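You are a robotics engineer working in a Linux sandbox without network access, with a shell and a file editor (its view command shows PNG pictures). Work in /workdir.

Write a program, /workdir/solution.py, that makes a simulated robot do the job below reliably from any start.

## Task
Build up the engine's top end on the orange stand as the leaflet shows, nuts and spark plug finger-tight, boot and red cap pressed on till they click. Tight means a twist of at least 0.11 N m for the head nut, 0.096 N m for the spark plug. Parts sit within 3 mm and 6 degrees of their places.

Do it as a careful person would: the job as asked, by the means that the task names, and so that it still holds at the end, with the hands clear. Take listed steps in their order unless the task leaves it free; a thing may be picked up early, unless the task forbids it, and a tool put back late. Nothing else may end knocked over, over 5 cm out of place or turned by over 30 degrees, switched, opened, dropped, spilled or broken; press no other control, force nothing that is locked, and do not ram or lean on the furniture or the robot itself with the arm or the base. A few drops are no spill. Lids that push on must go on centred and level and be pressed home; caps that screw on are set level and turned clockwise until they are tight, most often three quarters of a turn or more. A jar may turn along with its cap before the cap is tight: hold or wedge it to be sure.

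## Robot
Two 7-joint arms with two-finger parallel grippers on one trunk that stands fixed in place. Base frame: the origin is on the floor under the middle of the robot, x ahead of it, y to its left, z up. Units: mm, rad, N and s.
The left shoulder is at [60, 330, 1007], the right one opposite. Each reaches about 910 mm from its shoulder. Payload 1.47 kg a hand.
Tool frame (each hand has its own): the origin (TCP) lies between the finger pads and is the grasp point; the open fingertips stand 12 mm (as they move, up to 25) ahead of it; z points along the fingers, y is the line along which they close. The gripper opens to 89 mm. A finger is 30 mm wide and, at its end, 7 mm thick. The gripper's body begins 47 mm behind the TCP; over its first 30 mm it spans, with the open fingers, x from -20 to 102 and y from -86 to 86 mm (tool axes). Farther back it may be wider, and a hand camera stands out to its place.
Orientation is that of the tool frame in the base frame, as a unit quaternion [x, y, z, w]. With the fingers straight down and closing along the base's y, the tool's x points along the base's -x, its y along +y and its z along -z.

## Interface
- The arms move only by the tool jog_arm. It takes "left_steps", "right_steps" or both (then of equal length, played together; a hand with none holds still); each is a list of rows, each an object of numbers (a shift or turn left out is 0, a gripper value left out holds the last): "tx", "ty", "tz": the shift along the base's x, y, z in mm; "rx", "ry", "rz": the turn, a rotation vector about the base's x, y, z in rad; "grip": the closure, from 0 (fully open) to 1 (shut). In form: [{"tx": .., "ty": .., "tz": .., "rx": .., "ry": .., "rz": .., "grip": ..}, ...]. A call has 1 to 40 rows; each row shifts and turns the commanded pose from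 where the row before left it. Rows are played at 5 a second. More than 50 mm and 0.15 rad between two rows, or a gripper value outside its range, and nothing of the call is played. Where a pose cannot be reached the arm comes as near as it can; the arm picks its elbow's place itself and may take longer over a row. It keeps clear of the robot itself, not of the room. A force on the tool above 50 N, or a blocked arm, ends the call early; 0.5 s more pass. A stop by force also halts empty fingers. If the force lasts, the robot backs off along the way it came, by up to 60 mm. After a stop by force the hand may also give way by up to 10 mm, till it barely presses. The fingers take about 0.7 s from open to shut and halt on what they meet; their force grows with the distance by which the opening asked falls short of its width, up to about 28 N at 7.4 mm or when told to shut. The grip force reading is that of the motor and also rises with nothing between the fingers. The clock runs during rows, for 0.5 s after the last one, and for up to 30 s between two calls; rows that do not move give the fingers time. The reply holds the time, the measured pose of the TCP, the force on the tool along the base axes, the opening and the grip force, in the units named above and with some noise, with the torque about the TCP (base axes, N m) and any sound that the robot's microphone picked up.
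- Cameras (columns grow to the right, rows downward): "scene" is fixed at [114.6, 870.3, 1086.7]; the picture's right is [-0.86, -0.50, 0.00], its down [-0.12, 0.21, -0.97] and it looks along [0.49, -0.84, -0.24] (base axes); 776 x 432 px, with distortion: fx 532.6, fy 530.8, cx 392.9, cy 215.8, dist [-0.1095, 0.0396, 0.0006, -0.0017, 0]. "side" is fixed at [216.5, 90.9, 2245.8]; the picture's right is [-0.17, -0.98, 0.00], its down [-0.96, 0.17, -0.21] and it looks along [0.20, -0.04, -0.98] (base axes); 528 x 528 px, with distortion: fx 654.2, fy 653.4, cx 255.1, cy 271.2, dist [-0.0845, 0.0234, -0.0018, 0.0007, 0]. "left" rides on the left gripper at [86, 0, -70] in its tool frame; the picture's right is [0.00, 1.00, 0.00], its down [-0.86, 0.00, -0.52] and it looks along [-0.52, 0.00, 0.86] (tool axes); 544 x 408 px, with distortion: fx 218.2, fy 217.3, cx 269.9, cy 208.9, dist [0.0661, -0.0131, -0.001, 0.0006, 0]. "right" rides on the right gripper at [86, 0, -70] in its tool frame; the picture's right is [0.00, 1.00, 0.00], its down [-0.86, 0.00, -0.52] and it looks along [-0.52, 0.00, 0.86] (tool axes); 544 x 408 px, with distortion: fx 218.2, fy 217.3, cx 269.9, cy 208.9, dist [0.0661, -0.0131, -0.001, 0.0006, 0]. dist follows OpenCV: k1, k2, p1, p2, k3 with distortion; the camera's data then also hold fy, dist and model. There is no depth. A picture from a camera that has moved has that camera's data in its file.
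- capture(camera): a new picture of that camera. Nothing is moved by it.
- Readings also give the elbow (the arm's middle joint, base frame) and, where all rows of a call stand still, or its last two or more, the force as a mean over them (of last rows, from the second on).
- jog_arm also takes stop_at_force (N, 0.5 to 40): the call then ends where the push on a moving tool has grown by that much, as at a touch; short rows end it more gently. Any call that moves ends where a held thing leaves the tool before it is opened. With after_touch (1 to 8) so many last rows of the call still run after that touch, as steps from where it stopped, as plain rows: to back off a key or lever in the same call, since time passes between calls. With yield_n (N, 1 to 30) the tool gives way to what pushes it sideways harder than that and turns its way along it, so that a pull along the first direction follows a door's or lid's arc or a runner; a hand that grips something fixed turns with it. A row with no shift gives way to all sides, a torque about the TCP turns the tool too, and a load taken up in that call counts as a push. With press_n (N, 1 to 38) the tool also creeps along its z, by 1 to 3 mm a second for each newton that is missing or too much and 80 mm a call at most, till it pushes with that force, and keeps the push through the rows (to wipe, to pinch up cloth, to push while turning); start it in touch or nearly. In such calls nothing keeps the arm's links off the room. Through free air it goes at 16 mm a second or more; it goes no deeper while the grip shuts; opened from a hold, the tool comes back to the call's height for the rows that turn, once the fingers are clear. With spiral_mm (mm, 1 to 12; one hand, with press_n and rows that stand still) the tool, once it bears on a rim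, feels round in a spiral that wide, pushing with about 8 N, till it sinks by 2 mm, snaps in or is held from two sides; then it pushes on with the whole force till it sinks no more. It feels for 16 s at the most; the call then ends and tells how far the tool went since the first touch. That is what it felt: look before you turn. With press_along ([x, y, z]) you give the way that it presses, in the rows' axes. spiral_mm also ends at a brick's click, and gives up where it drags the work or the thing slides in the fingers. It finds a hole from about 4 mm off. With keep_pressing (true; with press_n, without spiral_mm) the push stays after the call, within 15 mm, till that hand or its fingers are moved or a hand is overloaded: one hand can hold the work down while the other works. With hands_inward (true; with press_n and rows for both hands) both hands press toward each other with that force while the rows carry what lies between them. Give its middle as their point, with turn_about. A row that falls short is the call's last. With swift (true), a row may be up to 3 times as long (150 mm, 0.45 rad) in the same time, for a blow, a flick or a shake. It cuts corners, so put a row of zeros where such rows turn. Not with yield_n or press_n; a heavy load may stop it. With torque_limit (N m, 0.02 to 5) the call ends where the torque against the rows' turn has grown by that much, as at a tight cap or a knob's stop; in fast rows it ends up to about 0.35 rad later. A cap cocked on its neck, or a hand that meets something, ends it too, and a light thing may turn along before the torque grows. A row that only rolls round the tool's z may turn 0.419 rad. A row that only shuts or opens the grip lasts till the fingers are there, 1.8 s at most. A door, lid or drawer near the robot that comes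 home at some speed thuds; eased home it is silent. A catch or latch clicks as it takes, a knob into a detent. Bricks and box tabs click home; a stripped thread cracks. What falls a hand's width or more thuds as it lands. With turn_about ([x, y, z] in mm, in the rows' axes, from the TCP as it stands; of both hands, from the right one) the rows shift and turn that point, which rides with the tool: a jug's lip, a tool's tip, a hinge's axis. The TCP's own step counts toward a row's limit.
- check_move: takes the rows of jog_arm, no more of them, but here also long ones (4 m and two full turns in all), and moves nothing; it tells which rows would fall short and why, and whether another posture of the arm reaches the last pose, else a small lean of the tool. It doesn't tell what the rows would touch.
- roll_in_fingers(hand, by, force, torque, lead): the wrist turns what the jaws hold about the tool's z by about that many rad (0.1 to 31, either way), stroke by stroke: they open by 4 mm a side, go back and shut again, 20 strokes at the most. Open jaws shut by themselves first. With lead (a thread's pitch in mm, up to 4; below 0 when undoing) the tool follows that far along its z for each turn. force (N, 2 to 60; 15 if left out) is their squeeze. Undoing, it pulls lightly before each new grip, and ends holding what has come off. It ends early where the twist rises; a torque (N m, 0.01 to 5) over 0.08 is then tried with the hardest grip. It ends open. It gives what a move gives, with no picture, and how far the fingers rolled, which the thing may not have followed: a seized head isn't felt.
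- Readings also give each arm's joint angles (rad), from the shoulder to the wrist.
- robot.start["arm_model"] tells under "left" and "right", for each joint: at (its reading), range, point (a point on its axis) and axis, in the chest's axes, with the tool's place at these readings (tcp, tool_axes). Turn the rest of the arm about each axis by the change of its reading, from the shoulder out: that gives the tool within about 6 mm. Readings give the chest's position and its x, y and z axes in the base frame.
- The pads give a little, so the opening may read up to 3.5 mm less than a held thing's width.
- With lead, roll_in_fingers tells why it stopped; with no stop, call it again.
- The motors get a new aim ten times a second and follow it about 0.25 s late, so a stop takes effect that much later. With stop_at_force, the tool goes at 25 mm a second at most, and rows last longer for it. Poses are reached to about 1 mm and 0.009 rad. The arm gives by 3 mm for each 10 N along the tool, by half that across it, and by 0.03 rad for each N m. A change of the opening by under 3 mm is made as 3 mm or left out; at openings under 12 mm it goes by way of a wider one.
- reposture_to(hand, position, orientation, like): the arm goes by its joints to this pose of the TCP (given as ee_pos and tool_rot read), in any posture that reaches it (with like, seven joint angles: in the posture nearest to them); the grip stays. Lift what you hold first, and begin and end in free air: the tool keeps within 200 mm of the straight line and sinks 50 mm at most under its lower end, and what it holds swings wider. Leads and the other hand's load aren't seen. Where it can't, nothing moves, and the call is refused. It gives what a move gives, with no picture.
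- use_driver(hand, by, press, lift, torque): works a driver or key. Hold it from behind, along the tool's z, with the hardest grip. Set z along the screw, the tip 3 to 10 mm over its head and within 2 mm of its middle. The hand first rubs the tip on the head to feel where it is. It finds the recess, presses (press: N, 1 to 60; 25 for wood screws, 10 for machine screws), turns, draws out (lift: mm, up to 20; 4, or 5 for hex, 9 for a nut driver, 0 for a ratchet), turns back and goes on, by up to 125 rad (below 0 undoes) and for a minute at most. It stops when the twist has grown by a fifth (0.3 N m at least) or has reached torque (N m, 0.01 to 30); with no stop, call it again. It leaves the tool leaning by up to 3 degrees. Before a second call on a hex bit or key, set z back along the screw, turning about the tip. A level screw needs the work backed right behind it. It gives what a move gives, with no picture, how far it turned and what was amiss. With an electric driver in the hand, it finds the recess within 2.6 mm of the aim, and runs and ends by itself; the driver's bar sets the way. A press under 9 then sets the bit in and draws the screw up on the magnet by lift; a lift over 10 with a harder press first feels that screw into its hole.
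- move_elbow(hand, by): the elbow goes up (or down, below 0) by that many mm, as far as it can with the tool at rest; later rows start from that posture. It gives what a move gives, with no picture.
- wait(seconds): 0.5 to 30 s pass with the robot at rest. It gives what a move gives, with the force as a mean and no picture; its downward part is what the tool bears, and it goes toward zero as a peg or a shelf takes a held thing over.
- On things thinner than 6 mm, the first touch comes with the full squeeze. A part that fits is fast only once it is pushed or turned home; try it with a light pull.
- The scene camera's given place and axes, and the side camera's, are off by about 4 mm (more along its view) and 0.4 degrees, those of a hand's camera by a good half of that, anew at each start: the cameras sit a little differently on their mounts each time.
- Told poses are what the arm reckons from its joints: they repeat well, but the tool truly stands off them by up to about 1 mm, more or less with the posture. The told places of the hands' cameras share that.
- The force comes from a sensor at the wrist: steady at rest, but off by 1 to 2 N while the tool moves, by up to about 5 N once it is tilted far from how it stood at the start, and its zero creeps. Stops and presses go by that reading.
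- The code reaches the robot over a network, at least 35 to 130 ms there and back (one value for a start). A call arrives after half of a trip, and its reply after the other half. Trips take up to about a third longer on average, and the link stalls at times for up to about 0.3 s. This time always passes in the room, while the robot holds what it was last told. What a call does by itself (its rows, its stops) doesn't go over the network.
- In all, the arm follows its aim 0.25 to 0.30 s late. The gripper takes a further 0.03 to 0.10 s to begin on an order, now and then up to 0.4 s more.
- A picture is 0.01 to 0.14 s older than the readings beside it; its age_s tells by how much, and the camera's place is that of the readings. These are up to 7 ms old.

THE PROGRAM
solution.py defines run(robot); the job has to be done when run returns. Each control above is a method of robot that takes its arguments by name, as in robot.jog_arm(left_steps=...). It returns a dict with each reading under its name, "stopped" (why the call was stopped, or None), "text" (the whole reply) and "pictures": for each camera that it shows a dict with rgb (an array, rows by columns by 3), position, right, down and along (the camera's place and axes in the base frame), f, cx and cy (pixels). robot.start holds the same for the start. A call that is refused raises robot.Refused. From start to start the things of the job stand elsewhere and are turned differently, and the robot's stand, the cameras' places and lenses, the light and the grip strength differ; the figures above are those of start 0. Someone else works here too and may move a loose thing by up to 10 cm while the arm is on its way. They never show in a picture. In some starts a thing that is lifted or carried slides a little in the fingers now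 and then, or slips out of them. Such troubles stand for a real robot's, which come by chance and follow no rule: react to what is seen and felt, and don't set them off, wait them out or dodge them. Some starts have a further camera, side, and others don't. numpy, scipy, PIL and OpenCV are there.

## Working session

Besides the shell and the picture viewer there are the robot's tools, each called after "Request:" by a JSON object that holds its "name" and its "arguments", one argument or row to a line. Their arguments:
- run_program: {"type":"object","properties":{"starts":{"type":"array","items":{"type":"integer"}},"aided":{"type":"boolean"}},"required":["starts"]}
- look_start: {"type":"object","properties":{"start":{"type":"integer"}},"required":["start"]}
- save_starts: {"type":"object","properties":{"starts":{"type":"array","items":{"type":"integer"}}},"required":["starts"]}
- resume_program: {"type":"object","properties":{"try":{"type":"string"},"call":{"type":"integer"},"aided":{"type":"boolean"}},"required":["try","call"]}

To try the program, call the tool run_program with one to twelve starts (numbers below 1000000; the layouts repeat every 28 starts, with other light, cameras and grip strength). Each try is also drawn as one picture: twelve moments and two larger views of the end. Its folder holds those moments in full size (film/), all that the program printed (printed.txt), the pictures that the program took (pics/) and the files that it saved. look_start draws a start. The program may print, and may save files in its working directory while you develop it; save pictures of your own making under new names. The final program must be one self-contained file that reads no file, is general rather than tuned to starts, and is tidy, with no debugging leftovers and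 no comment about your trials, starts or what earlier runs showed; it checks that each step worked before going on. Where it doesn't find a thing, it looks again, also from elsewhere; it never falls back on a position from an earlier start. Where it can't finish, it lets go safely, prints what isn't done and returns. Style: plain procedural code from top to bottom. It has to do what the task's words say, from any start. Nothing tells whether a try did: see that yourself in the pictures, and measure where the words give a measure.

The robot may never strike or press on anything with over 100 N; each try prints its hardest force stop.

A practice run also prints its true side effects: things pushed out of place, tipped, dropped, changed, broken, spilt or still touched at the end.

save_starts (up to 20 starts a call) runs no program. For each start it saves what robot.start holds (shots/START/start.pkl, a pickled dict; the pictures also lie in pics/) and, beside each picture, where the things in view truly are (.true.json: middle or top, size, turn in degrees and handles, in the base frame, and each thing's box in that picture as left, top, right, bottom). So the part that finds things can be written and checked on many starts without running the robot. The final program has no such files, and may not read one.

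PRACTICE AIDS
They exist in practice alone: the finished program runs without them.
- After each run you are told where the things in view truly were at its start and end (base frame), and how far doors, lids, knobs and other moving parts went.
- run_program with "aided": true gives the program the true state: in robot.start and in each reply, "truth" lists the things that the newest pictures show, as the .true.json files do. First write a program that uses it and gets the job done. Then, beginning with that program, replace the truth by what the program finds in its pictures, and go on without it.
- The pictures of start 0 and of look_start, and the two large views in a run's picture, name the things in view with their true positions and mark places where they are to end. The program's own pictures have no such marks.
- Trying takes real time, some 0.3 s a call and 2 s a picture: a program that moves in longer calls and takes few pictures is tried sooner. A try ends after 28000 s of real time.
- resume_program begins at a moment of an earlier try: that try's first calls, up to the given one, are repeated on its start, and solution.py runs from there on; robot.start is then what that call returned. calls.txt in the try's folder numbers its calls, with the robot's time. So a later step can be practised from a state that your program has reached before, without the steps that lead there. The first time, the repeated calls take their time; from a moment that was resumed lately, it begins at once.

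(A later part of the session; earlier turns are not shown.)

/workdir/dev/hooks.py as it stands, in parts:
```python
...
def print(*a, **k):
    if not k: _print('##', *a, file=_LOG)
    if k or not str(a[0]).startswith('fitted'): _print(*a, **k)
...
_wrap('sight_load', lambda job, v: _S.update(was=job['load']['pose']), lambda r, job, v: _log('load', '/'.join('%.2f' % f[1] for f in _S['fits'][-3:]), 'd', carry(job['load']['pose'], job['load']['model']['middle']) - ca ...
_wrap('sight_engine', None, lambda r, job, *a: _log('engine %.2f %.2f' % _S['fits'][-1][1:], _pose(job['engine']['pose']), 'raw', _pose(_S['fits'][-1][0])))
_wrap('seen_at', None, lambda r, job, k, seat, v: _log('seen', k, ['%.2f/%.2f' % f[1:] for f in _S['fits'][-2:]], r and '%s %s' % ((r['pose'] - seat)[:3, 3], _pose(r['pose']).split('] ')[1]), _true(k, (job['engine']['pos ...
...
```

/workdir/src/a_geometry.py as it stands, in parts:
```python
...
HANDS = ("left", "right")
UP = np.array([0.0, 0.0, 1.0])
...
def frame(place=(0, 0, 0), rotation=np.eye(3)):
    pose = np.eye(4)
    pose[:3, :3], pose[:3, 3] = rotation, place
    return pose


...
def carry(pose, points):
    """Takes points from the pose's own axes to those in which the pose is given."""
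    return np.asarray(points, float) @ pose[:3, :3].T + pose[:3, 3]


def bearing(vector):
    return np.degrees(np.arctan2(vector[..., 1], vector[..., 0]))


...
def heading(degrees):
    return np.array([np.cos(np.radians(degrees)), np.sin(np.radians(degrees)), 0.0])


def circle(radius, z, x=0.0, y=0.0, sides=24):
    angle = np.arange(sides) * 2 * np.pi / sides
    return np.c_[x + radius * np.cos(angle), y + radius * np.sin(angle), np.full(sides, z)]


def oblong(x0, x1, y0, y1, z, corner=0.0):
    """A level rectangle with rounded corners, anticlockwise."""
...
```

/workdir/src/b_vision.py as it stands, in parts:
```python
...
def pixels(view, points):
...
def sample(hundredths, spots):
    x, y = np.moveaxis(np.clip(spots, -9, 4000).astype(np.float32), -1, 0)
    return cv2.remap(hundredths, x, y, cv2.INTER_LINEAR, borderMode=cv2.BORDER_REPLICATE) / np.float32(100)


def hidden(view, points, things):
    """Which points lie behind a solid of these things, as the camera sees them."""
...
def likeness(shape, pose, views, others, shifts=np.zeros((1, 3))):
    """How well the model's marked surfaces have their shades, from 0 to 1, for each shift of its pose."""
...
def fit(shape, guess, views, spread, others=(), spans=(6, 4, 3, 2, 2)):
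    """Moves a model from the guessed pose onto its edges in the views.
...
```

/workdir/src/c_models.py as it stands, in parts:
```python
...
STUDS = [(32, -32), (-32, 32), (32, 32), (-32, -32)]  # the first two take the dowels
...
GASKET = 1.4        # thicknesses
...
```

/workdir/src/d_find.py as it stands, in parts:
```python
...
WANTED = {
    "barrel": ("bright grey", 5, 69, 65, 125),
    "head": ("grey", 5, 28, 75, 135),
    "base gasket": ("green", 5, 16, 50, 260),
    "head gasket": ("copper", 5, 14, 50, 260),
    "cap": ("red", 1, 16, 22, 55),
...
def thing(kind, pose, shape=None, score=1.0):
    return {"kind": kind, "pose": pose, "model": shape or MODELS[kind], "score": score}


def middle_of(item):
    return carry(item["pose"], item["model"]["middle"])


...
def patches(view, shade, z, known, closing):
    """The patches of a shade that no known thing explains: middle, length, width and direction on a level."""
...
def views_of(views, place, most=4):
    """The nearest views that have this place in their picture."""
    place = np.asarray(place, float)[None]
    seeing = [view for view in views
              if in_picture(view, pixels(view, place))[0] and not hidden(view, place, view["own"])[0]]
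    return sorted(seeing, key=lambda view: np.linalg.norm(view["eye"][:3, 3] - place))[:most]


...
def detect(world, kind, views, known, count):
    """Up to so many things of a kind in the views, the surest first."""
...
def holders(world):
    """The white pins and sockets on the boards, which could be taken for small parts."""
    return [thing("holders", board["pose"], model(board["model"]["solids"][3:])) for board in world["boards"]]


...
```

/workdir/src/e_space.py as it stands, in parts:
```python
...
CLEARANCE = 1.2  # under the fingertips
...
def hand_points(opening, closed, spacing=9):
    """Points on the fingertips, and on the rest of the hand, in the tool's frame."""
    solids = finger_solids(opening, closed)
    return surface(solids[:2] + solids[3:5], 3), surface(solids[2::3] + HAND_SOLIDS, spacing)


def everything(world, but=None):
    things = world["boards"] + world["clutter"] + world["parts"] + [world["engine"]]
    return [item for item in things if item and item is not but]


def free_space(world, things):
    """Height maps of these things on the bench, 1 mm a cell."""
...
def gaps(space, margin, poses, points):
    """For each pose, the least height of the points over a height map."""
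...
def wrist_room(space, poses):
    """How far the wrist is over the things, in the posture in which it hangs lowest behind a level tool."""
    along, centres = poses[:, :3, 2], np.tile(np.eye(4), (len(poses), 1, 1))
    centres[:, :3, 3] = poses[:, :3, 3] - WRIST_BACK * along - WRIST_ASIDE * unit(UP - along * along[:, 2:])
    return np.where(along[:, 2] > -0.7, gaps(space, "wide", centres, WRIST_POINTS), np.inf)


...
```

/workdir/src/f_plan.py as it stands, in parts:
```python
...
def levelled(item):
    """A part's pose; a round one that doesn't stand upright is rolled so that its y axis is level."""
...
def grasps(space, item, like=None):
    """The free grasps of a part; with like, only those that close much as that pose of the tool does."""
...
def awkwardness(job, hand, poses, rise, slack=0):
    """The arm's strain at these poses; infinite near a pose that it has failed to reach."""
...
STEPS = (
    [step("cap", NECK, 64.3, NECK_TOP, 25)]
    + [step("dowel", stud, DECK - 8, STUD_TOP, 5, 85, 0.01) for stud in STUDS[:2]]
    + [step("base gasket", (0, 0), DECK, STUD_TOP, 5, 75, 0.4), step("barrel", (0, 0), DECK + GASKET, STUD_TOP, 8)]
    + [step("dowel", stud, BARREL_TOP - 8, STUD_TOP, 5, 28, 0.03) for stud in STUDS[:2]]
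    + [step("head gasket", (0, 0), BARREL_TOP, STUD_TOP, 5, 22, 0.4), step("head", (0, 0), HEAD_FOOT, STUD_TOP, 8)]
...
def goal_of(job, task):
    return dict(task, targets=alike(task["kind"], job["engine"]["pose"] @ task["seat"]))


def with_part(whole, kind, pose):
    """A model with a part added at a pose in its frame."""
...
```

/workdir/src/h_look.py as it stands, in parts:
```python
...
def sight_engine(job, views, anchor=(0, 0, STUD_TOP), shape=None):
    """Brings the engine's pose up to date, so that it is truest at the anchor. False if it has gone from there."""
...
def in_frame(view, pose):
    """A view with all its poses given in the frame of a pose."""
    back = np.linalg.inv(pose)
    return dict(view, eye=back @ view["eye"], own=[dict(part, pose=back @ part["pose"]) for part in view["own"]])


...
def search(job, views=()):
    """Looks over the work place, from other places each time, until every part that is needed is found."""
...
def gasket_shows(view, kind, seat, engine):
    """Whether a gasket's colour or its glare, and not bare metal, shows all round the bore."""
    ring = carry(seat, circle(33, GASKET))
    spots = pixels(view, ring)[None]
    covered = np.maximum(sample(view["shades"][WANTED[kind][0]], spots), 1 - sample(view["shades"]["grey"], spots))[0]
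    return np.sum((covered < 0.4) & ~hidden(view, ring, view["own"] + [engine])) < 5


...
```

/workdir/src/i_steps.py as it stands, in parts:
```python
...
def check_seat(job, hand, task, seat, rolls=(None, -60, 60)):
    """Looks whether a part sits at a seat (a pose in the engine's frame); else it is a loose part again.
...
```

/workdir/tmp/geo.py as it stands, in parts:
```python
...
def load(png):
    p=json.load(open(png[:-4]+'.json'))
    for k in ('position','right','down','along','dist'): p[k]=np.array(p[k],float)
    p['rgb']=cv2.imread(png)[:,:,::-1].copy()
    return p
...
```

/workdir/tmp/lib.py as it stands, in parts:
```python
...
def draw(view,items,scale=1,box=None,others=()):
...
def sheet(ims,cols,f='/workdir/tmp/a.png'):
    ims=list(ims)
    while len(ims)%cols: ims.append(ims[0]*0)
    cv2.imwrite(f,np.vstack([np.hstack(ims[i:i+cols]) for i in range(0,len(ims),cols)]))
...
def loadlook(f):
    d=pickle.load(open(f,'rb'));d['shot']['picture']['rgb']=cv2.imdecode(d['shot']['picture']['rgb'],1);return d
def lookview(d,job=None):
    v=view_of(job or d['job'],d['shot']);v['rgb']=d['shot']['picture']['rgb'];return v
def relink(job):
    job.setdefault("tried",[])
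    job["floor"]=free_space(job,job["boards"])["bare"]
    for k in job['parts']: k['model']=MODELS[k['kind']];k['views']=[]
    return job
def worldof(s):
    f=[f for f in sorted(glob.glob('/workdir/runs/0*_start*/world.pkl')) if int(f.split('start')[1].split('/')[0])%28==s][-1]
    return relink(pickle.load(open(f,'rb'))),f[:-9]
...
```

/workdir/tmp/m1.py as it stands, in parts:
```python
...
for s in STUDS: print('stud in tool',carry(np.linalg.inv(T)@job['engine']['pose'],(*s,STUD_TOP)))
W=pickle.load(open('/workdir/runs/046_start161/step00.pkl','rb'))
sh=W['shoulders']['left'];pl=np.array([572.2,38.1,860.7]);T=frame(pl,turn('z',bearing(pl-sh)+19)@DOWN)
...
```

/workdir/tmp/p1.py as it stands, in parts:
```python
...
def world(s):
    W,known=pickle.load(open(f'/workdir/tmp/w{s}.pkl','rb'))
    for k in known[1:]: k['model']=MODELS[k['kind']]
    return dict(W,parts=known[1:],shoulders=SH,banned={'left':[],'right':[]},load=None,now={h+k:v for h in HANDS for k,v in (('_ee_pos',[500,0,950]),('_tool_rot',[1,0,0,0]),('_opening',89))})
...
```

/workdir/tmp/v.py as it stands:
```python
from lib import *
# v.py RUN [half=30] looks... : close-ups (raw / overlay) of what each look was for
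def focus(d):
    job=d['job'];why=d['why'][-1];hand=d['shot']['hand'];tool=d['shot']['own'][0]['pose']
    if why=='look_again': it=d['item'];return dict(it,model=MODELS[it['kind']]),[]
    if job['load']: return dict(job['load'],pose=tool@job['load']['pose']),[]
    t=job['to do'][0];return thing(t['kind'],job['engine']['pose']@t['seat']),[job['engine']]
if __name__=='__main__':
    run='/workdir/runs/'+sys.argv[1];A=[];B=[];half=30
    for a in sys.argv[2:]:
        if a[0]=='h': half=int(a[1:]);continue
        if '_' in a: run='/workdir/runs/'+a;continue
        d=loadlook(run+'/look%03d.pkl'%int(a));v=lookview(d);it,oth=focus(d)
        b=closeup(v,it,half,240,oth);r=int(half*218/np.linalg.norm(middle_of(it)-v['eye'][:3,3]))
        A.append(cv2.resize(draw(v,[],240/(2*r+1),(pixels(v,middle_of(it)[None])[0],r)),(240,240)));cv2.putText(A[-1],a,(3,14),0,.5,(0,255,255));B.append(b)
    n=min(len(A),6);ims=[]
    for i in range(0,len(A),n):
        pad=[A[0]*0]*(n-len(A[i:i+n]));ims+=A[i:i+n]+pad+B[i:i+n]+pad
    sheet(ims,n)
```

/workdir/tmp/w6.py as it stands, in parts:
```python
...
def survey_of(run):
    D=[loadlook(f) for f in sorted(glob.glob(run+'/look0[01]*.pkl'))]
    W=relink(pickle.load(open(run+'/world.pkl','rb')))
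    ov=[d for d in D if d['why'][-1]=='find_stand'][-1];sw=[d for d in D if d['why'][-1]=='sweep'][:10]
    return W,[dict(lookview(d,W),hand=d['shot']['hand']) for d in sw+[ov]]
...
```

```bash
cd /workdir/tmp; cat > d1.py <<'EOF'
from lib import *
run='/workdir/runs/046_start161'
W=relink(pickle.load(open(run+'/world.pkl','rb')))
V=[]
for f in sorted(glob.glob(run+'/look0[0-4]*.pkl')):
    d=loadlook(f)
    if d['why'][-1]=='sweep': v=lookview(d,W);v['k']=f[-7:-4];V.append(v)
ims=[]
for place in ([467,317,757.],[484,239,757.],[499,-315,758.],[650,629,747],[454,-423,745]):
    place=np.array(place,float);it=thing('dowel' if place[1]!=-315 else 'washer',frame(place-8*UP*(place[1]!=-315)))
    vs=views_of(V,place,6);row_=[]
    for v in vs:
        r=int(22*218/np.linalg.norm(place-v['eye'][:3,3]));c=pixels(v,place[None])[0]
        a=cv2.resize(draw(v,[],120/(2*r+1),(c,r)),(120,120));g=cv2.resize(cv2.getRectSubPix(v['shades']['grey' if it['kind']=='dowel' else 'copper'],(2*r+1,2*r+1),tuple(c)),(120,120))
        row_+=[a,np.dstack([g*2]*3)]
        print(v['k'],int(np.linalg.norm(place-v['eye'][:3,3])),'%.2f %.2f'%(fit(it['model'],it['pose'],[v],[2,2,1,1,1,1],(),(3,2,2))[1],likeness(it['model'],it['pose'],[v],[])[0]),end=' | ')
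    print();ims+=row_+[row_[0]*0]*(12-len(row_))
sheet(ims,12)
print(W['cameras']['left']['cast'],W['cameras']['right']['cast'])
known=[p for p in W['parts'] if p['kind']!='dowel']+[W['engine']]
for v in V[:10]: print(v['k'],[(p['place'][:2].round().tolist(),round(p['length']),round(p['width'])) for p in patches(v,'grey',758,known+holders(W),1) if np.linalg.norm(p['place'][:2]-(467,317))<25])
EOF
python d1.py
```

```text
005 261 0.24 0.42 | 006 278 0.19 0.40 | 016 297 0.21 0.36 | 025 317 0.16 0.23 | 024 339 0.20 0.37 | 036 340 0.13 0.21 | 
006 256 0.27 0.55 | 016 290 0.20 0.40 | 005 296 0.31 0.72 | 003 305 0.38 0.68 | 025 333 0.30 0.50 | 026 340 0.21 0.31 | 
010 256 0.84 1.00 | 020 290 0.88 1.00 | 009 295 0.65 1.00 | 011 308 0.87 1.00 | 029 341 0.46 1.00 | 028 341 0.94 1.00 | 
004 348 0.08 0.26 | 014 350 0.12 0.30 | 034 369 0.12 0.24 | 015 374 0.06 0.22 | 005 405 0.12 0.54 | 035 423 0.08 0.27 | 
010 273 0.10 0.14 | 030 328 0.14 0.22 | 029 354 0.23 0.28 | 011 383 0.04 0.13 | 031 388 0.10 0.31 | 040 398 0.13 0.30 | 
[ 4.8  -0.03 -0.01] [ 4.71 -0.01  0.  ]
002 []
003 []
004 []
005 [([472.0, 316.0], 3, 2)]
006 []
007 [([465.0, 319.0], 4, 2)]
008 []
009 []
010 []
011 []
```

View /workdir/tmp/a.png

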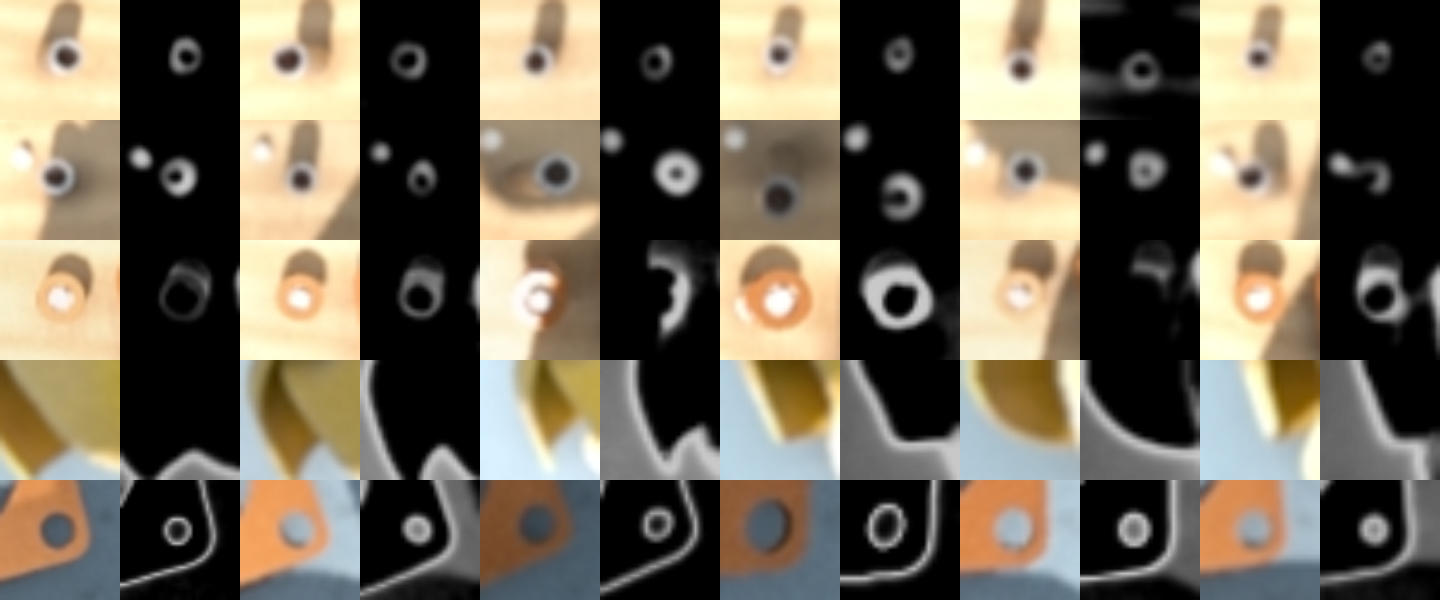

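```bash
cd /workdir/tmp; cat > m3.py <<'EOF'
from lib import *
import re
out=[]
for run in sorted(glob.glob('/workdir/runs/0[234]*_start*')):
    try: L=open(run+'/log.txt').read()
    except: continue
    for st in (1,2,3):
        m=re.search(r'STEP %d (.*?)fitted:'%st,L,re.S)
        if not m: continue
        ls=re.findall(r'look (\d+) \[.line_up',m.group(1));lo=re.findall(r'lower to.*?lowered',m.group(1),re.S)
        if not ls or not lo: continue
        try: d=pickle.load(open(run+'/look%03d.pkl'%int(ls[-1]),'rb'))
        except: continue
        ps=[np.array(p.split(),float) for p in re.findall(r'j\d+ \[([^\]]*)\]',lo[-1])]
        if not ps: continue
        T=d['shot']['own'][0]['pose'].copy();T[:3,3]=min(ps,key=lambda p:p[2]);E=d['job']['engine']['pose']
        P=np.array([carry(np.linalg.inv(T)@E,(*s,z)) for s in STUDS for z in range(167,100,-2)])
        P=P[(P[:,2]<-46)&(P[:,2]>-83)&(P[:,0]>0)&(np.abs(P[:,1])<55)&(P[:,0]<62)]
        if len(P): out.append((P[:,0].min(),run[-12:],st,P[P[:,0].argmin()].round(),P[P[:,2].argmin()].round(),round(np.degrees(np.arccos(-T[2,2]))),'FORCE' in lo[-1],'lim' in m.group(1)))
for o in sorted(out,key=lambda o:o[0])[:30]: print(*o[1:])
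print(len(out))
EOF
python m3.py; for r in 031_start114 032_start113 033_start135 042_start159; do grep -B3 "passed its limit" ../runs/$r/log.txt | head -4 | cut -c1-150; grep "STEP\|passed its limit" ../runs/$r/log.txt | grep -B1 passed | head -1; done; grep -h "seen.*gasket" ../runs/0[234]*/log.txt | grep -v None | sed -E "s/.*seen ([a-z]+) gasket \['([0-9.]+)\/([0-9.]+)', '([0-9.]+).*/\1 \2 \4/" | sort -k2 -n | head -30 | tr '\n' ';'
```

```text
027_start117 1 [  1.   1. -46.] [  1.   1. -46.] 0 True False
/023_start54 2 [  1.   3. -53.] [  1.   3. -53.] 0 True False
/024_start82 2 [  1.   0. -47.] [  1.   0. -47.] 0 True False
027_start120 1 [  1.   1. -47.] [ 33. -55. -47.] 0 True False
027_start123 1 [  4.   0. -48.] [  4.   0. -48.] 0 True False
038_start146 3 [ 29.  31. -81.] [ 29.  31. -81.] 7 True False
046_start165 3 [ 31.  33. -48.] [ 31.  33. -78.] 0 True False
033_start129 3 [ 31. -32. -78.] [ 31. -32. -78.] 0 True False
027_start121 3 [ 32.  33. -47.] [ 32.  32. -77.] 0 True False
033_start132 3 [ 32.  32. -77.] [ 32. -32. -77.] 0 True False
038_start142 3 [ 32.  33. -75.] [ 32. -31. -75.] 0 True False
038_start139 3 [ 32.  32. -77.] [ 32.  32. -77.] 0 True False
027_start122 3 [ 32. -32. -79.] [ 32. -32. -79.] 0 True False
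033_start130 3 [ 32.  33. -78.] [ 32.  33. -78.] 0 True False
038_start140 3 [ 33.  32. -78.] [ 33. -32. -78.] 0 True False
027_start112 3 [ 33. -32. -46.] [ 33.  32. -79.] 0 True False
/023_start38 3 [ 33.  30. -47.] [ 33.  30. -81.] 0 True False
/024_start82 3 [ 33. -32. -78.] [ 33.  32. -78.] 0 True False
/024_start55 3 [ 33. -32. -47.] [ 33.  31. -79.] 0 True False
046_start166 3 [ 33.  32. -77.] [ 33.  32. -77.] 0 True False
038_start147 3 [ 33.  32. -46.] [ 34. -32. -78.] 0 True False
046_start168 3 [ 33. -33. -46.] [ 33. -33. -74.] 0 True False
046_start160 3 [ 33.  31. -79.] [ 33.  31. -79.] 0 True False
027_start120 3 [ 33. -33. -78.] [ 33.  31. -78.] 0 True False
038_start138 3 [ 33.  33. -47.] [ 33.  33. -79.] 0 True False
033_start133 3 [ 33. -32. -46.] [ 33. -32. -76.] 0 True False
/023_start45 3 [ 33. -33. -78.] [ 34.  31. -78.] 0 True False
/023_start54 3 [ 33. -30. -82.] [ 33. -30. -82.] 0 True False
033_start126 3 [ 33.  32. -78.] [ 33. -32. -78.] 0 True False
038_start137 3 [ 33.  31. -46.] [ 34. -33. -78.] 0 True False
45
 .254 l j1 [500.4 316.8 794.2] ln0 tw30 F [0.0, 0.1, -0.2] Mz 0.01 op 30.4 J [-0.1  0.6  0.6] 
 .255 l j1 [501.2 317.4 793.9] ln0 tw30 F [0.4, -0.1, -0.2] Mz 0.01 op 30.4 J [-0.1  0.6  0.6] 
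 .257 l j6 [501.4 317.4 773.3] ln0 tw30 F [0.2, 0.0, -0.2] Mz 0.01 op 30.4 J [-0.2  0.5  0.6] stopped in row 6 (left hand): FORCE
 .259 l j3 [501.6 318.  775.8] ln0 tw30 F [-0.4, 1.5, 1.4] Mz 0.0 op 12.0 J [-0.2  0.5  0.6] stops so far: 1, the hardest at 50 N | stopped in row 3 (
 .259 l j3 [501.6 318.  775.8] ln0 tw30 F [-0.4, 1.5, 1.4] Mz 0.0 op 12.0 J [-0.2  0.5  0.6] stops so far: 1, the hardest at 50 N | stopped in row 3 (left hand): the force on the tool passed its limit at 50 N (the readings are from after the stop)
 again washer 0.83 [ 619.1 -286.2  749.9] az3.6 tilt0.0 d [-0.1 -0.1 -0. ] T[ 619. -285.  750.] y-104 t0
 .853 r j1 [ 619.  -286.1  793.5] ln0 tw35 F [0.6, 0.5, 0.3] Mz 0.03 op 31.3 J [-0.1  0.8 -0.6] 
 .855 r j6 [ 619.2 -286.5  774. ] ln0 tw35 F [-0.5, 1.1, 1.6] Mz 0.03 op 31.3 J [-0.1  0.7 -0.6] stopped in row 6 (right hand): FORCE
 .856 r j3 [ 619.2 -286.8  774.3] ln0 tw35 F [-0.9, 0.7, 1.9] Mz 0.02 op 16.5 J [-0.1  0.7 -0.6] stops so far: 1, the hardest at 50 N | stopped in row
 .856 r j3 [ 619.2 -286.8  774.3] ln0 tw35 F [-0.9, 0.7, 1.9] Mz 0.02 op 16.5 J [-0.1  0.7 -0.6] stops so far: 1, the hardest at 50 N | stopped in row 3 (right hand): the force on the tool passed its limit at 50 N (the readings are from after the stop)
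   .151 l j8 [591.2 104.3 858.1] ln0 tw0 F [0.2, -0.7, 0.2] Mz 0.01 op 4.0 J [-0.2  0.9  0.1] 
   .152 l j5 [590.5 103.7 855.3] ln0 tw0 F [-3.4, -0.9, 0.7] Mz 0.1 op 4.0 J [-0.2  0.9  0.1] stopped in row 3 (left hand): FORCE
   .153 l j4 [590.6 103.9 855.2] ln0 tw0 F [-0.9, 0.0, -0.4] Mz 0.0 op 4.0 J [-0.2  0.9  0.1] stopped in row 2 (left hand): FORCE
   .154 l j8 [590.4 102.8 846.6] ln1 tw1 F [-0.1, -0.2, 0.0] Mz 0.01 op 4.0 J [-0.2  0.9  0.2] heard: snap | stops so far: 1, the hardest at 50 N | st
 STEP 0 cap t 106.2 real 228
  .413 l j1 [670.3 172.  996. ] ln1 tw27 F [-1.2, -0.4, 18.6] Mz 0.38 op 16.8 J [0.9 1.6 0.1] 
  FORCED barrel 9 11 [670.3 172.  996. ]
## the barrel was dropped at 9/11 over its place
  .415 l j8 [ 675.2  177.  1003.9] ln2 tw18 F [2.4, 1.1, 5.8] Mz 0.08 op 0.0 J [ 0.9  1.6 -0.1] stops so far: 1, the hardest at 58 N | stopped in row 
 STEP 2 barrel t 394.0 real 740
head 0.27 0.13;head 0.27 0.16;head 0.38 0.26;head 0.39 0.28;head 0.40 0.24;head 0.41 0.43;head 0.43 0.21;base 0.46 0.64;head 0.46 0.24;head 0.47 0.19;head 0.50 0.36;head 0.50 0.38;head 0.54 0.47;head 0.55 0.32;base 0.58 0.56;base 0.58 0.60;base 0.59 0.57;base 0.59 0.64;base 0.61 0.57;base 0.64 0.48;base 0.64 0.51;base 0.64 0.54;base 0.64 0.62;base 0.65 0.47;base 0.65 0.56;base 0.65 0.57;base 0.65 0.62;base 0.65 0.63;base 0.65 0.63;base 0.65 0.64;
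```

```bash
cd /workdir/tmp; cat > g1.py <<'EOF'
from lib import *
import re
G=[];D=[];N=[]
def dfeat(view,seat):
    top = carry(seat, UP * 16)
    way = bearing(view["eye"][:3, 3] - top)
    arc = np.array([heading(way + angle) for angle in range(-40, 41, 10)])
    tops = top + np.outer(np.arange(-2.5, 2.6, 0.25), heading(way))[:, None]
    S=lambda sh,r,z=0: sample(view['shades'][sh],pixels(view,tops+r*arc+UP*z))
    return {'old':(S('light',5.1)-S('light',2)).mean(1)[6:15:2].max(),'rim':S('log light',5.0),'in':S('log light',2.5),'wall':S('log light',5.8,-3.5),'gap':S('log light',3.7)}
for run in sorted(glob.glob('/workdir/runs/02[347]_start*')+glob.glob('/workdir/runs/03[38]_start*')+glob.glob('/workdir/runs/046_start*')):
    try: L=open(run+'/log.txt').read()
    except: continue
    for st in (1,2,3,5,6,7):
        m=re.search(r'STEP %d (.*?)(fitted:|stopped:)'%st,L,re.S)
        if not m: continue
        T=m.group(1)
        if st in (3,7):
            for k,line in re.findall(r'look (\d+) \[.check_seat.*?\n.*?\n *seen ([^\n]*)',T):
                d=loadlook(run+'/look%03d.pkl'%int(k));job=d['job'];t=STEPS[st];v=lookview(d)
                sight_engine(job,[v],t['seat'][:3,3],with_part(job['engine']['model'],t['kind'],t['seat']));v=in_frame(v,job['engine']['pose'])
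                eng=dict(job['engine'],pose=np.eye(4))
                pts=carry(t['seat'],np.vstack([circle(21,GASKET),oblong(-49,49,-49,49,GASKET,16),circle(49,GASKET,sides=4)]))
                c=sample(v['shades'][WANTED[t['kind']][0]],pixels(v,pts)[None])[0]>0.5
                G.append((int((c&~hidden(v,pts,v['own'])).sum()),gasket_shows(v,t['kind'],t['seat'],eng),run[-12:],k,line[:70]))
        else:
            T=re.split(r"## the dowel isn't seen",T)[0]
            ks=re.findall(r'look (\d+) \[.check_seat',T);ls=re.findall(r'look (\d+) \[.line_up',T)
            for k,out in [(k,D) for k in ks]+[(k,N) for k in ls[-1:]]:
                d=loadlook(run+'/look%03d.pkl'%int(k));job=d['job'];t=STEPS[st];v=lookview(d)
                sight_engine(job,[v],t['seat'][:3,3]);v=in_frame(v,job['engine']['pose'])
                out.append(dict(dfeat(v,t['seat']),run=run[-12:],k=k,st=st,slip='slipped' in T or 'dropped' in T))
for g in sorted(G,key=lambda g:-g[0])[:25]: print(*g)
print(len(G),len(D),len(N))
pickle.dump((D,N),open('dow.pkl','wb'))
EOF
time OMP_NUM_THREADS=1 python g1.py
```

```text
18 False 046_start160 45 head gasket ['0.63/0.92', '0.34/0.40'] None 
15 True 046_start163 31 base gasket ['0.46/0.68', '0.64/0.74'] [ 0.6 -2.2  8.2] az0.4 tilt1.4 
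14 True 027_start119 27 base gasket ['0.59/0.59', '0.57/0.63'] [-0.2 -1.5  1.2] az-1.3 tilt3.6
13 True 033_start128 28 base gasket ['0.70/0.60', '0.58/0.63'] [-0.8 -0.4  1. ] az0.5 tilt1.2 
13 True 046_start160 47 head gasket ['0.27/0.75', '0.13/0.76'] [ 0.2  0.2 -0.1] az0.7 tilt1.1 
12 True /023_start54 58 base gasket ['0.64/0.58', '0.48/0.62'] [-0.8  1.1  0.4] az-1.2 tilt1.1
12 True 027_start114 29 base gasket ['0.65/0.58', '0.63/0.62'] [ 0.2 -0.7 -0.4] az0.2 tilt1.6 
11 True /024_start57 35 base gasket ['0.80/0.65', '0.58/0.69'] [ 0.1  0.1 -0.4] az0.1 tilt1.2 
11 True 027_start118 32 base gasket ['0.67/0.59', '0.62/0.62'] [-0.  -0.  -0.1] az0.1 tilt0.6 
11 True 027_start122 32 base gasket ['0.72/0.62', '0.65/0.62'] [ 0.1  0.2 -0.2] az0.3 tilt0.9 
11 True 046_start160 46 head gasket ['0.27/0.76', '0.16/0.76'] [ 0.  -0.1 -1. ] az-0.0 tilt1.4
10 True /023_start53 30 base gasket ['0.68/0.61', '0.57/0.62'] [-0.9 -0.1  0.6] az0.0 tilt1.0 
10 True /024_start67 35 base gasket ['0.79/0.65', '0.69/0.68'] [ 0.2 -0.6  0. ] az0.8 tilt1.5 
10 True 027_start113 33 base gasket ['0.74/0.64', '0.55/0.70'] [ 0.5 -0.  -0.6] az1.0 tilt1.7 
10 True 027_start120 27 base gasket ['0.68/0.59', '0.66/0.61'] [-0.1 -0.1 -0.1] az0.1 tilt1.8 
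10 True 046_start168 29 base gasket ['0.67/0.60', '0.62/0.62'] [ 0.1 -0.1  0.6] az0.2 tilt0.6 
9 True /023_start45 29 base gasket ['0.66/0.59', '0.63/0.61'] [-0.1 -0.3  0.4] az0.6 tilt1.0 
9 True 038_start137 28 base gasket ['0.65/0.59', '0.63/0.61'] [ 0.1 -0.2  0.7] az-0.1 tilt0.7
9 True 038_start138 29 base gasket ['0.66/0.59', '0.63/0.63'] [-0.2  0.3  1.3] az1.1 tilt2.8 
9 True 038_start141 33 base gasket ['0.83/0.61', '0.53/0.65'] [ 0.3  0.2 -0.9] az0.6 tilt1.1 
9 True 046_start162 31 base gasket ['0.73/0.67', '0.57/0.70'] [-0.   0.5  0.9] az0.1 tilt1.0 
9 True 046_start167 41 base gasket ['0.70/0.60', '0.64/0.64'] [-0.3  0.5  1.3] az-0.1 tilt1.2
8 True /023_start31 38 base gasket ['0.58/0.66', '0.56/0.70'] [ 1.4 -0.   1.6] az1.7 tilt3.2 
8 True /023_start38 27 base gasket ['0.65/0.60', '0.47/0.62'] [ 0.2  0.6 -0.1] az-0.4 tilt0.6
8 True /023_start39 45 base gasket ['0.72/0.60', '0.52/0.65'] [-0.1  0.4  0.8] az0.3 tilt1.0 
138 249 238
real	0m41.808s
user	0m32.738s
sys	0m3.235s
```

```bash
cd /workdir/tmp; sed -n '/slipped/,$p' ../runs/046_start170/log.txt | grep  "again\|LAY_DOWN\|##\|DRAG\|search" | cut -c1-130 | head -40; python v.py 046_start170 h30 26 27 28 29 30 31
```

```text
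## the cap slipped out of the fingers; trying again
  search {'cap': 1}
     look 26 ['look_again']
    again cap 0.97 [513.1 157.4 748.3] az-2.4 tilt178.4 d [ 0.2 -0.4  0.8] 
     look 27 ['look_again']
    again cap 0.96 [512.7 157.3 748.6] az-2.1 tilt178.2 d [-0.5 -0.1  0.2] 
    LAY_DOWN
     look 28 ['look_again']
    again cap 0.98 [467.  393.1 766.9] az58.8 tilt85.7 d [-3.   1.1  2.9] 
     look 29 ['look_again']
    again cap 0.90 [466.  392.4 764.5] az58.6 tilt85.0 d [-1.  -0.8 -2.4] 
    LAY_DOWN
     look 30 ['look_again']
    again cap 0.90 [468.8 329.6 764.1] az-0.3 tilt90.0 d [-1.2 -1.4  0. ] 
     look 31 ['look_again']
    again cap 0.93 [469.4 329.6 764.1] az-0.5 tilt90.0 d [ 0.6  0.  -0. ] 
    LAY_DOWN
     look 32 ['look_again']
    again cap 0.80 [469.5 331.5 764.1] az-0.8 tilt90.0 d [-0.5  0.5  0. ] 
     look 33 ['look_again']
    again cap 0.88 [470.  331.  764.1] az0.4 tilt90.0 d [ 0.5 -0.5 -0. ] 
    LAY_DOWN
     look 34 ['look_again']
    again cap 0.96 [470.1 332.  767. ] az89.8 tilt86.2 d [0.1 1.  3. ] 
     look 35 ['look_again']
    again cap 0.95 [469.9 331.3 765.2] az90.1 tilt86.5 d [-0.1 -0.7 -1.8] 
    LAY_DOWN
     look 36 ['look_again']
    again cap 0.94 [470.  332.1 765.9] az0.9 tilt86.2 d [-0.   1.1  1.8] 
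     look 37 ['look_again']
    again cap 0.93 [469.2 331.6 764.1] az0.5 tilt90.0 d [-0.8 -0.5 -1.8] 
    LAY_DOWN
     look 38 ['look_again']
    again cap 0.93 [470.1 330.1 765. ] az-89.0 tilt85.1 d [ 0.1 -0.9  1. ] 
     look 39 ['look_again']
    again cap 0.89 [470.1 329.9 765.4] az90.7 tilt95.0 d [ 0.1 -0.2  0.4] 
    LAY_DOWN
     look 40 ['look_again']
    again cap 0.95 [502.4 441.3 766.5] az118.2 tilt84.7 d [ 0.4 -1.7  2.4] 
     look 41 ['look_again']
```

View /workdir/tmp/a.png

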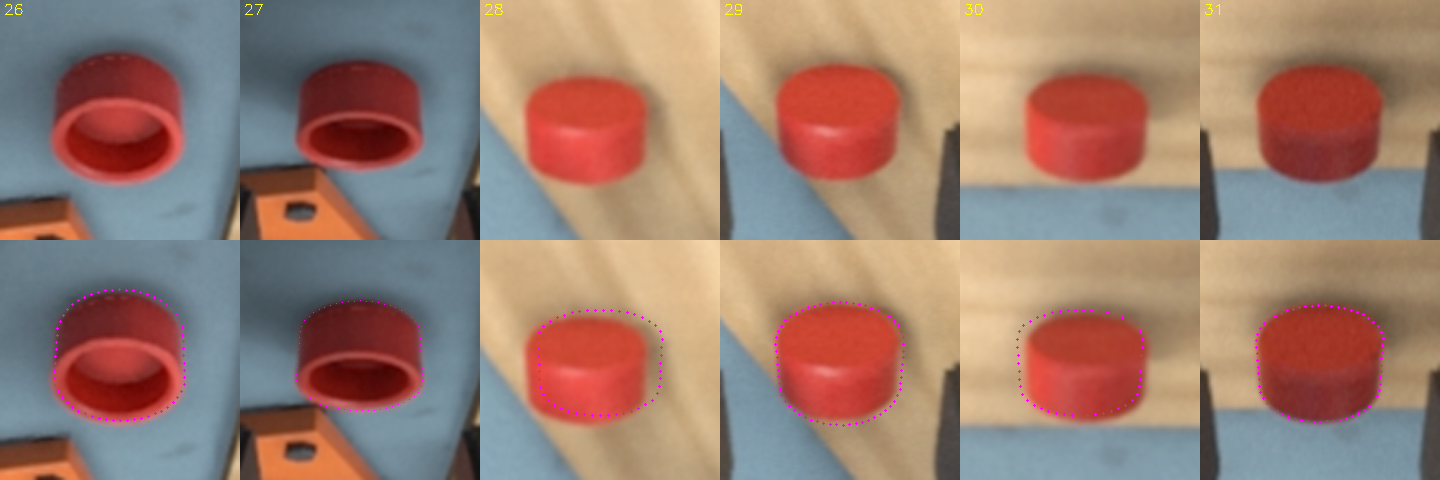

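```bash
cd /workdir/tmp; cat > c4.py <<'EOF'
from lib import *
d=loadlook('/workdir/runs/046_start170/look033.pkl');job=relink(d['job']);job['tried']=[]
it=[p for p in job['parts'] if p['kind']=='cap'][0];print(it['pose'],job['banned'])
goal=goal_of(job,STEPS[0]);space=free_space(job,everything(job,it))
found=grasps(space,it);poses,op,w,t,c=map(np.array,zip(*found));print(len(poses))
for hand in HANDS:
    cost=c+awkwardness(job,hand,poses,50);ok=np.isfinite(cost);holds=np.linalg.inv(levelled(it))@poses[ok]
    R=(goal['targets']@holds[:,None]).reshape(-1,4,4);idx=np.arange(len(R))//len(goal['targets'])
    aw=awkwardness(job,hand,R,goal['entry']+10);lean=np.degrees(np.arccos(-R[:,2,2]));bad=(R[:,2,2]>.3)|(R[:,2,0]<-.7)
    good=np.isfinite(aw)&~bad;tips,rest=hand_points(37,31)
    A=gaps(space,'tight',R[good],tips)-CLEARANCE;B=gaps(space,'wide',R[good],rest)-3;C=wrist_room(space,R[good])-3
    for l in sorted(set(lean[good].round())):
        s=lean[good].round()==l;k=np.minimum(np.minimum(A,B),C)[s].argmax()
        print(hand,l,s.sum(),'tips %.1f body %.1f wrist %.1f'%(A[s][k],B[s][k],C[s][k]),'cost %.1f'%(cost[ok][idx][good][s][k]+aw[good][s][k]),R[good][s][k][:3,3],R[good][s][k][:3,2])
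EOF
python c4.py; cat > d2.py <<'EOF'
import pickle,numpy as np
D,N=pickle.load(open('dow.pkl','rb'))
def last(D):
    G={}
    for d in D: G.setdefault((d['run'],d['st']),[]).append(d)
    return G
F={'old':lambda d:d['old']}
for w in (4,6,10):
    s=slice(10-w,11+w)
    F['rim-wall%d'%w]=lambda d,s=s:(d['rim']-d['wall']).mean(1)[s].max()
    F['rim-in%d'%w]=lambda d,s=s:(d['rim']-d['in']).mean(1)[s].max()
    F['ridge%d'%w]=lambda d,s=s:np.minimum(d['rim']-d['wall'],d['rim']-d['gap']).mean(1)[s].max()
    F['rim-wall med%d'%w]=lambda d,s=s:np.percentile(d['rim']-d['wall'],25,axis=1)[s].max()
for n,f in F.items():
    for st in ((1,2),(5,6)):
        p=np.sort([f(d) for d in D if d['st'] in st]);q=np.sort([f(d) for d in N if d['st'] in st])
        print('%-14s'%n,st,'pos',p[:6].round(2),np.median(p).round(2),'neg',np.percentile(q,[50,75,90,97]).round(2),'| 166',[round(float(f(d)),2) for d in D if '166' in d['run'] and d['st']==5 and 5 in st])
EOF
python d2.py
```

```text
[[  0.01   0.01   1.   462.72]
 [  0.5    0.87  -0.01 331.64]
 [ -0.87   0.5    0.   764.05]
 [  0.     0.     0.     1.  ]] {'left': [], 'right': []}
535
left 60.0 42 tips -11.9 body 56.3 wrist 43.2 cost 4.1 [571.84  91.54 817.25] [ 0.59 -0.63 -0.5 ]
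left 67.0 70 tips -9.8 body -3.1 wrist 6.6 cost 4.1 [576.83  94.72 817.37] [ 0.44 -0.81 -0.38]
left 75.0 224 tips -7.4 body 39.2 wrist -11.2 cost 3.0 [572.64  90.69 817.32] [ 0.66 -0.7  -0.26]
left 82.0 630 tips 4.2 body 37.9 wrist -36.0 cost 3.0 [570.17  85.64 826.17] [ 0.84 -0.52 -0.13]
left 90.0 1175 tips 4.1 body 18.7 wrist -72.1 cost 2.3 [569.96  85.77 822.96] [ 0.85 -0.53 -0.  ]
left 97.0 570 tips 1.3 body -7.5 wrist -106.9 cost 2.6 [568.47  86.7  819.76] [ 0.84 -0.52  0.13]
left 105.0 288 tips -1.3 body -48.0 wrist -139.8 cost 3.4 [567.37  87.38 816.61] [ 0.82 -0.51  0.26]
right 90.0 132 tips 1.1 body 17.8 wrist -75.1 cost 6.4 [568.18  86.88 819.97] [ 0.85 -0.53 -0.  ]
right 97.0 163 tips 1.3 body -7.5 wrist -106.9 cost 3.8 [568.47  86.7  819.76] [ 0.84 -0.52  0.13]
right 105.0 80 tips -1.3 body -48.0 wrist -139.8 cost 3.9 [567.37  87.38 816.61] [ 0.82 -0.51  0.26]
old            (1, 2) pos [-0.01 -0.    0.01  0.01  0.05  0.08] 0.35 neg [0.01 0.02 0.03 0.05] | 166 []
old            (5, 6) pos [-0.09 -0.06 -0.03  0.04  0.05  0.1 ] 0.36 neg [-0.04 -0.02 -0.    0.01] | 166 [-0.09, -0.06, -0.03]
rim-wall4      (1, 2) pos [-0.18 -0.17 -0.17 -0.04 -0.02 -0.01] 0.2 neg [0.07 0.12 0.15 0.2 ] | 166 []
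rim-wall4      (5, 6) pos [0.05 0.08 0.09 0.09 0.1  0.1 ] 0.32 neg [0.15 0.21 0.26 0.3 ] | 166 [0.1, 0.28, 0.09]
rim-in4        (1, 2) pos [-0.03 -0.01  0.02  0.02  0.06  0.18] 0.7 neg [0.01 0.04 0.07 0.1 ] | 166 []
rim-in4        (5, 6) pos [-0.11 -0.07 -0.04  0.09  0.15  0.19] 0.81 neg [-0.07 -0.01  0.02  0.03] | 166 [-0.11, -0.07, -0.04]
ridge4         (1, 2) pos [-0.19 -0.18 -0.17 -0.12 -0.06 -0.04] 0.19 neg [-0.04 -0.02 -0.    0.01] | 166 []
ridge4         (5, 6) pos [-0.05 -0.02 -0.01  0.04  0.06  0.06] 0.3 neg [-0.01  0.    0.03  0.04] | 166 [-0.05, -0.01, -0.02]
rim-wall med4  (1, 2) pos [-0.4  -0.29 -0.23 -0.22 -0.15 -0.13] 0.16 neg [0.03 0.09 0.14 0.18] | 166 []
rim-wall med4  (5, 6) pos [-0.07  0.    0.01  0.04  0.07  0.09] 0.27 neg [0.1  0.17 0.23 0.28] | 166 [0.04, 0.22, 0.07]
rim-wall6      (1, 2) pos [-0.17 -0.07 -0.03 -0.   -0.   -0.  ] 0.2 neg [0.07 0.12 0.15 0.2 ] | 166 []
rim-wall6      (5, 6) pos [0.05 0.08 0.09 0.1  0.1  0.1 ] 0.32 neg [0.17 0.23 0.28 0.42] | 166 [0.1, 0.28, 0.09]
rim-in6        (1, 2) pos [-0.02 -0.01  0.02  0.03  0.06  0.32] 0.7 neg [0.02 0.05 0.09 0.15] | 166 []
rim-in6        (5, 6) pos [-0.1  -0.07 -0.04  0.09  0.15  0.19] 0.81 neg [-0.06 -0.01  0.02  0.06] | 166 [-0.1, -0.07, -0.04]
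ridge6         (1, 2) pos [-0.17 -0.14 -0.1  -0.04 -0.04 -0.03] 0.19 neg [-0.03 -0.01  0.    0.02] | 166 []
ridge6         (5, 6) pos [-0.05 -0.02 -0.01  0.04  0.06  0.06] 0.3 neg [-0.01  0.    0.03  0.07] | 166 [-0.05, -0.01, -0.02]
rim-wall med6  (1, 2) pos [-0.4  -0.21 -0.18 -0.15 -0.07 -0.06] 0.16 neg [0.04 0.1  0.15 0.18] | 166 []
rim-wall med6  (5, 6) pos [-0.04  0.01  0.02  0.06  0.07  0.09] 0.27 neg [0.12 0.18 0.25 0.38] | 166 [0.06, 0.23, 0.07]
rim-wall10     (1, 2) pos [-0.17 -0.03 -0.   -0.   -0.    0.  ] 0.21 neg [0.07 0.12 0.15 0.2 ] | 166 []
rim-wall10     (5, 6) pos [0.05 0.08 0.09 0.1  0.1  0.12] 0.32 neg [0.24 0.35 0.53 0.77] | 166 [0.15, 0.28, 0.09]
rim-in10       (1, 2) pos [0.02 0.03 0.06 0.07 0.12 0.39] 0.7 neg [0.07 0.11 0.22 0.54] | 166 []
rim-in10       (5, 6) pos [-0.09 -0.07 -0.04  0.15  0.19  0.2 ] 0.81 neg [-0.03  0.    0.03  0.16] | 166 [-0.09, -0.07, -0.04]
ridge10        (1, 2) pos [-0.17 -0.1  -0.04 -0.04 -0.03 -0.03] 0.2 neg [-0.01  0.01  0.02  0.03] | 166 []
ridge10        (5, 6) pos [-0.05 -0.02 -0.01  0.04  0.06  0.06] 0.3 neg [-0.01  0.    0.03  0.08] | 166 [-0.05, -0.01, -0.02]
rim-wall med10 (1, 2) pos [-0.4  -0.15 -0.15 -0.06 -0.06 -0.05] 0.17 neg [0.05 0.11 0.15 0.18] | 166 []
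rim-wall med10 (5, 6) pos [-0.04  0.01  0.03  0.07  0.09  0.09] 0.27 neg [0.17 0.28 0.48 0.68] | 166 [0.12, 0.23, 0.07]
```

```bash
cd /workdir/tmp; cat mkres.py; cat > d3.py <<'EOF'
from lib import *
var=sys.argv[1];runs=sorted(glob.glob('/workdir/runs/046_*')+glob.glob('/workdir/runs/038_*'))
LEAST_SCORE=0.12
_p=patches
def patches2(view,shade,z,known,closing):
    return _p(view,shade,z,known,closing)+(_p(view,'steel',z,known,closing) if shade=='grey' else [])
if 'S' in var: patches=patches2
for run in runs:
    W=relink(pickle.load(open(run+'/world.pkl','rb')));V=[]
    for f in sorted(glob.glob(run+'/look0[01]*.pkl'))[:11]:
        d=loadlook(f);v=lookview(d,W);V.append(v);s=v['shades'];s['steel']=np.maximum(s['grey'],s['black'])
    real=[middle_of(p) for p in W['parts'] if p['kind']=='dowel']
    if '161' in run: real[3]=np.array([467,317,757.])
    known=[p for p in W['parts'] if p['kind']!='dowel']+[W['engine']]+[c for c in W['clutter'] if c['kind']=='leaflet']
    t=time.time();F=detect(W,'dowel',V,known,9)
    print(run[-3:],'%.0fs'%(time.time()-t),' '.join(('%d' if min(np.linalg.norm(middle_of(f)-r) for r in real)<6 else '(%d)')%(100*f['score']) for f in F),flush=True)
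EOF
export OMP_NUM_THREADS=1; (python d3.py O > o1.txt &  python d3.py S > o2.txt; wait); paste o1.txt o2.txt | column -t -s$'\t'
```

```text
"""mkres RUN PKL 'python body' [RUN PKL body ...] -> dev/resume.py (states embedded); prints the call to resume from"""
import sys,pickle,base64,zlib
A=sys.argv[1:];out='\n_RES = {}\n'
for run,pk,body in zip(A[::3],A[1::3],A[2::3]):
    d=pickle.load(open('/workdir/runs/%s/%s.pkl'%(run,pk),'rb'));job=d.get('job',d);t=job['now']['time']
    C=[l.split() for l in open('/workdir/runs/%s/calls.txt'%run)];c=[l for l in C if float(l[1])<=t+0.01 and l[3]!='check_move'][-1]
    out+='_RES[%r] = (%r, %r)\n'%(float(c[1]),base64.b64encode(zlib.compress(pickle.dumps(job))).decode(),body);print(run,'call',c,t)
open('/workdir/dev/resume.py','w').write(out+'''
def run(robot):
    import base64, zlib
    state, body = _RES[min(_RES, key=lambda t: abs(t - robot.start['time']))]
    job = _pk.loads(zlib.decompress(base64.b64decode(state)))
    job.setdefault('tried', []); job['robot'] = robot; job['now'].update(robot.start)
    for k in job['parts']: k['model'] = MODELS[k['kind']]; k['views'] = []
    for b in job['boards']: b['pose'] = standing(b['pose'][:3, 3], job['bench'], bearing(b['pose'][:3, 0]))
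    task = job['to do'][0]
    try: exec(body, globals(), dict(job=job, task=task))
    except (Failed, Missed) as e: print('ended: %s' % e)
''')
bash: column: command not found
```

```bash
cd /workdir/tmp; paste o1.txt o2.txt
```

```text
136 1s 52 52 46	136 1s 52 52 46
137 1s 50 48 48 47	137 1s 50 48 48 47
138 6s 44 44 41 38 (28) (25)	138 6s 44 44 41 38 (28) (25)
139 1s 57 51 50 49	139 1s 57 51 50 49
140 1s 51 48 48 45 (31)	140 1s 51 48 48 45 (31)
141 1s 56 47 46 45	141 1s 56 47 46 45
142 2s 49 47 46 42 (31) (25)	142 2s 49 47 46 42 (31) (25)
143 1s 56 51 50 43	143 1s 56 51 50 43
144 1s 56 54 49 47 (31)	144 1s 56 54 49 47 (31)
145 1s 61 55 55 49 (27) (27)	145 1s 61 55 55 49 (27) (27)
146 1s 54 51 51 46	146 1s 54 51 51 46
147 1s 58 58 56 47	147 1s 58 58 56 47
160 1s 52 45 42 42 (28) (27)	160 1s 52 45 42 42 (28) (27)
161 2s 33 30	161 2s 33 30
162 1s 56 55 55 53	162 1s 56 55 55 53
163 1s 54 53 48 48	163 1s 54 53 48 48
164 1s 43 43 42 41	164 1s 43 43 42 41
165 1s 60 57 57 56	165 1s 60 57 57 56
166 1s 54 53 53 53	166 1s 54 53 53 53
167 1s 55 52 52 48	167 1s 55 52 52 48
168 1s 53 51 45 44	168 1s 53 51 45 44
169 1s 61 55 49 46	169 1s 61 55 49 46
170 1s 47 43 43 42 (29) (28) (28)	170 1s 47 43 43 42 (29) (28) (28)
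171 1s 54 47 47 43 (26)	171 1s 54 47 47 43 (26)
```

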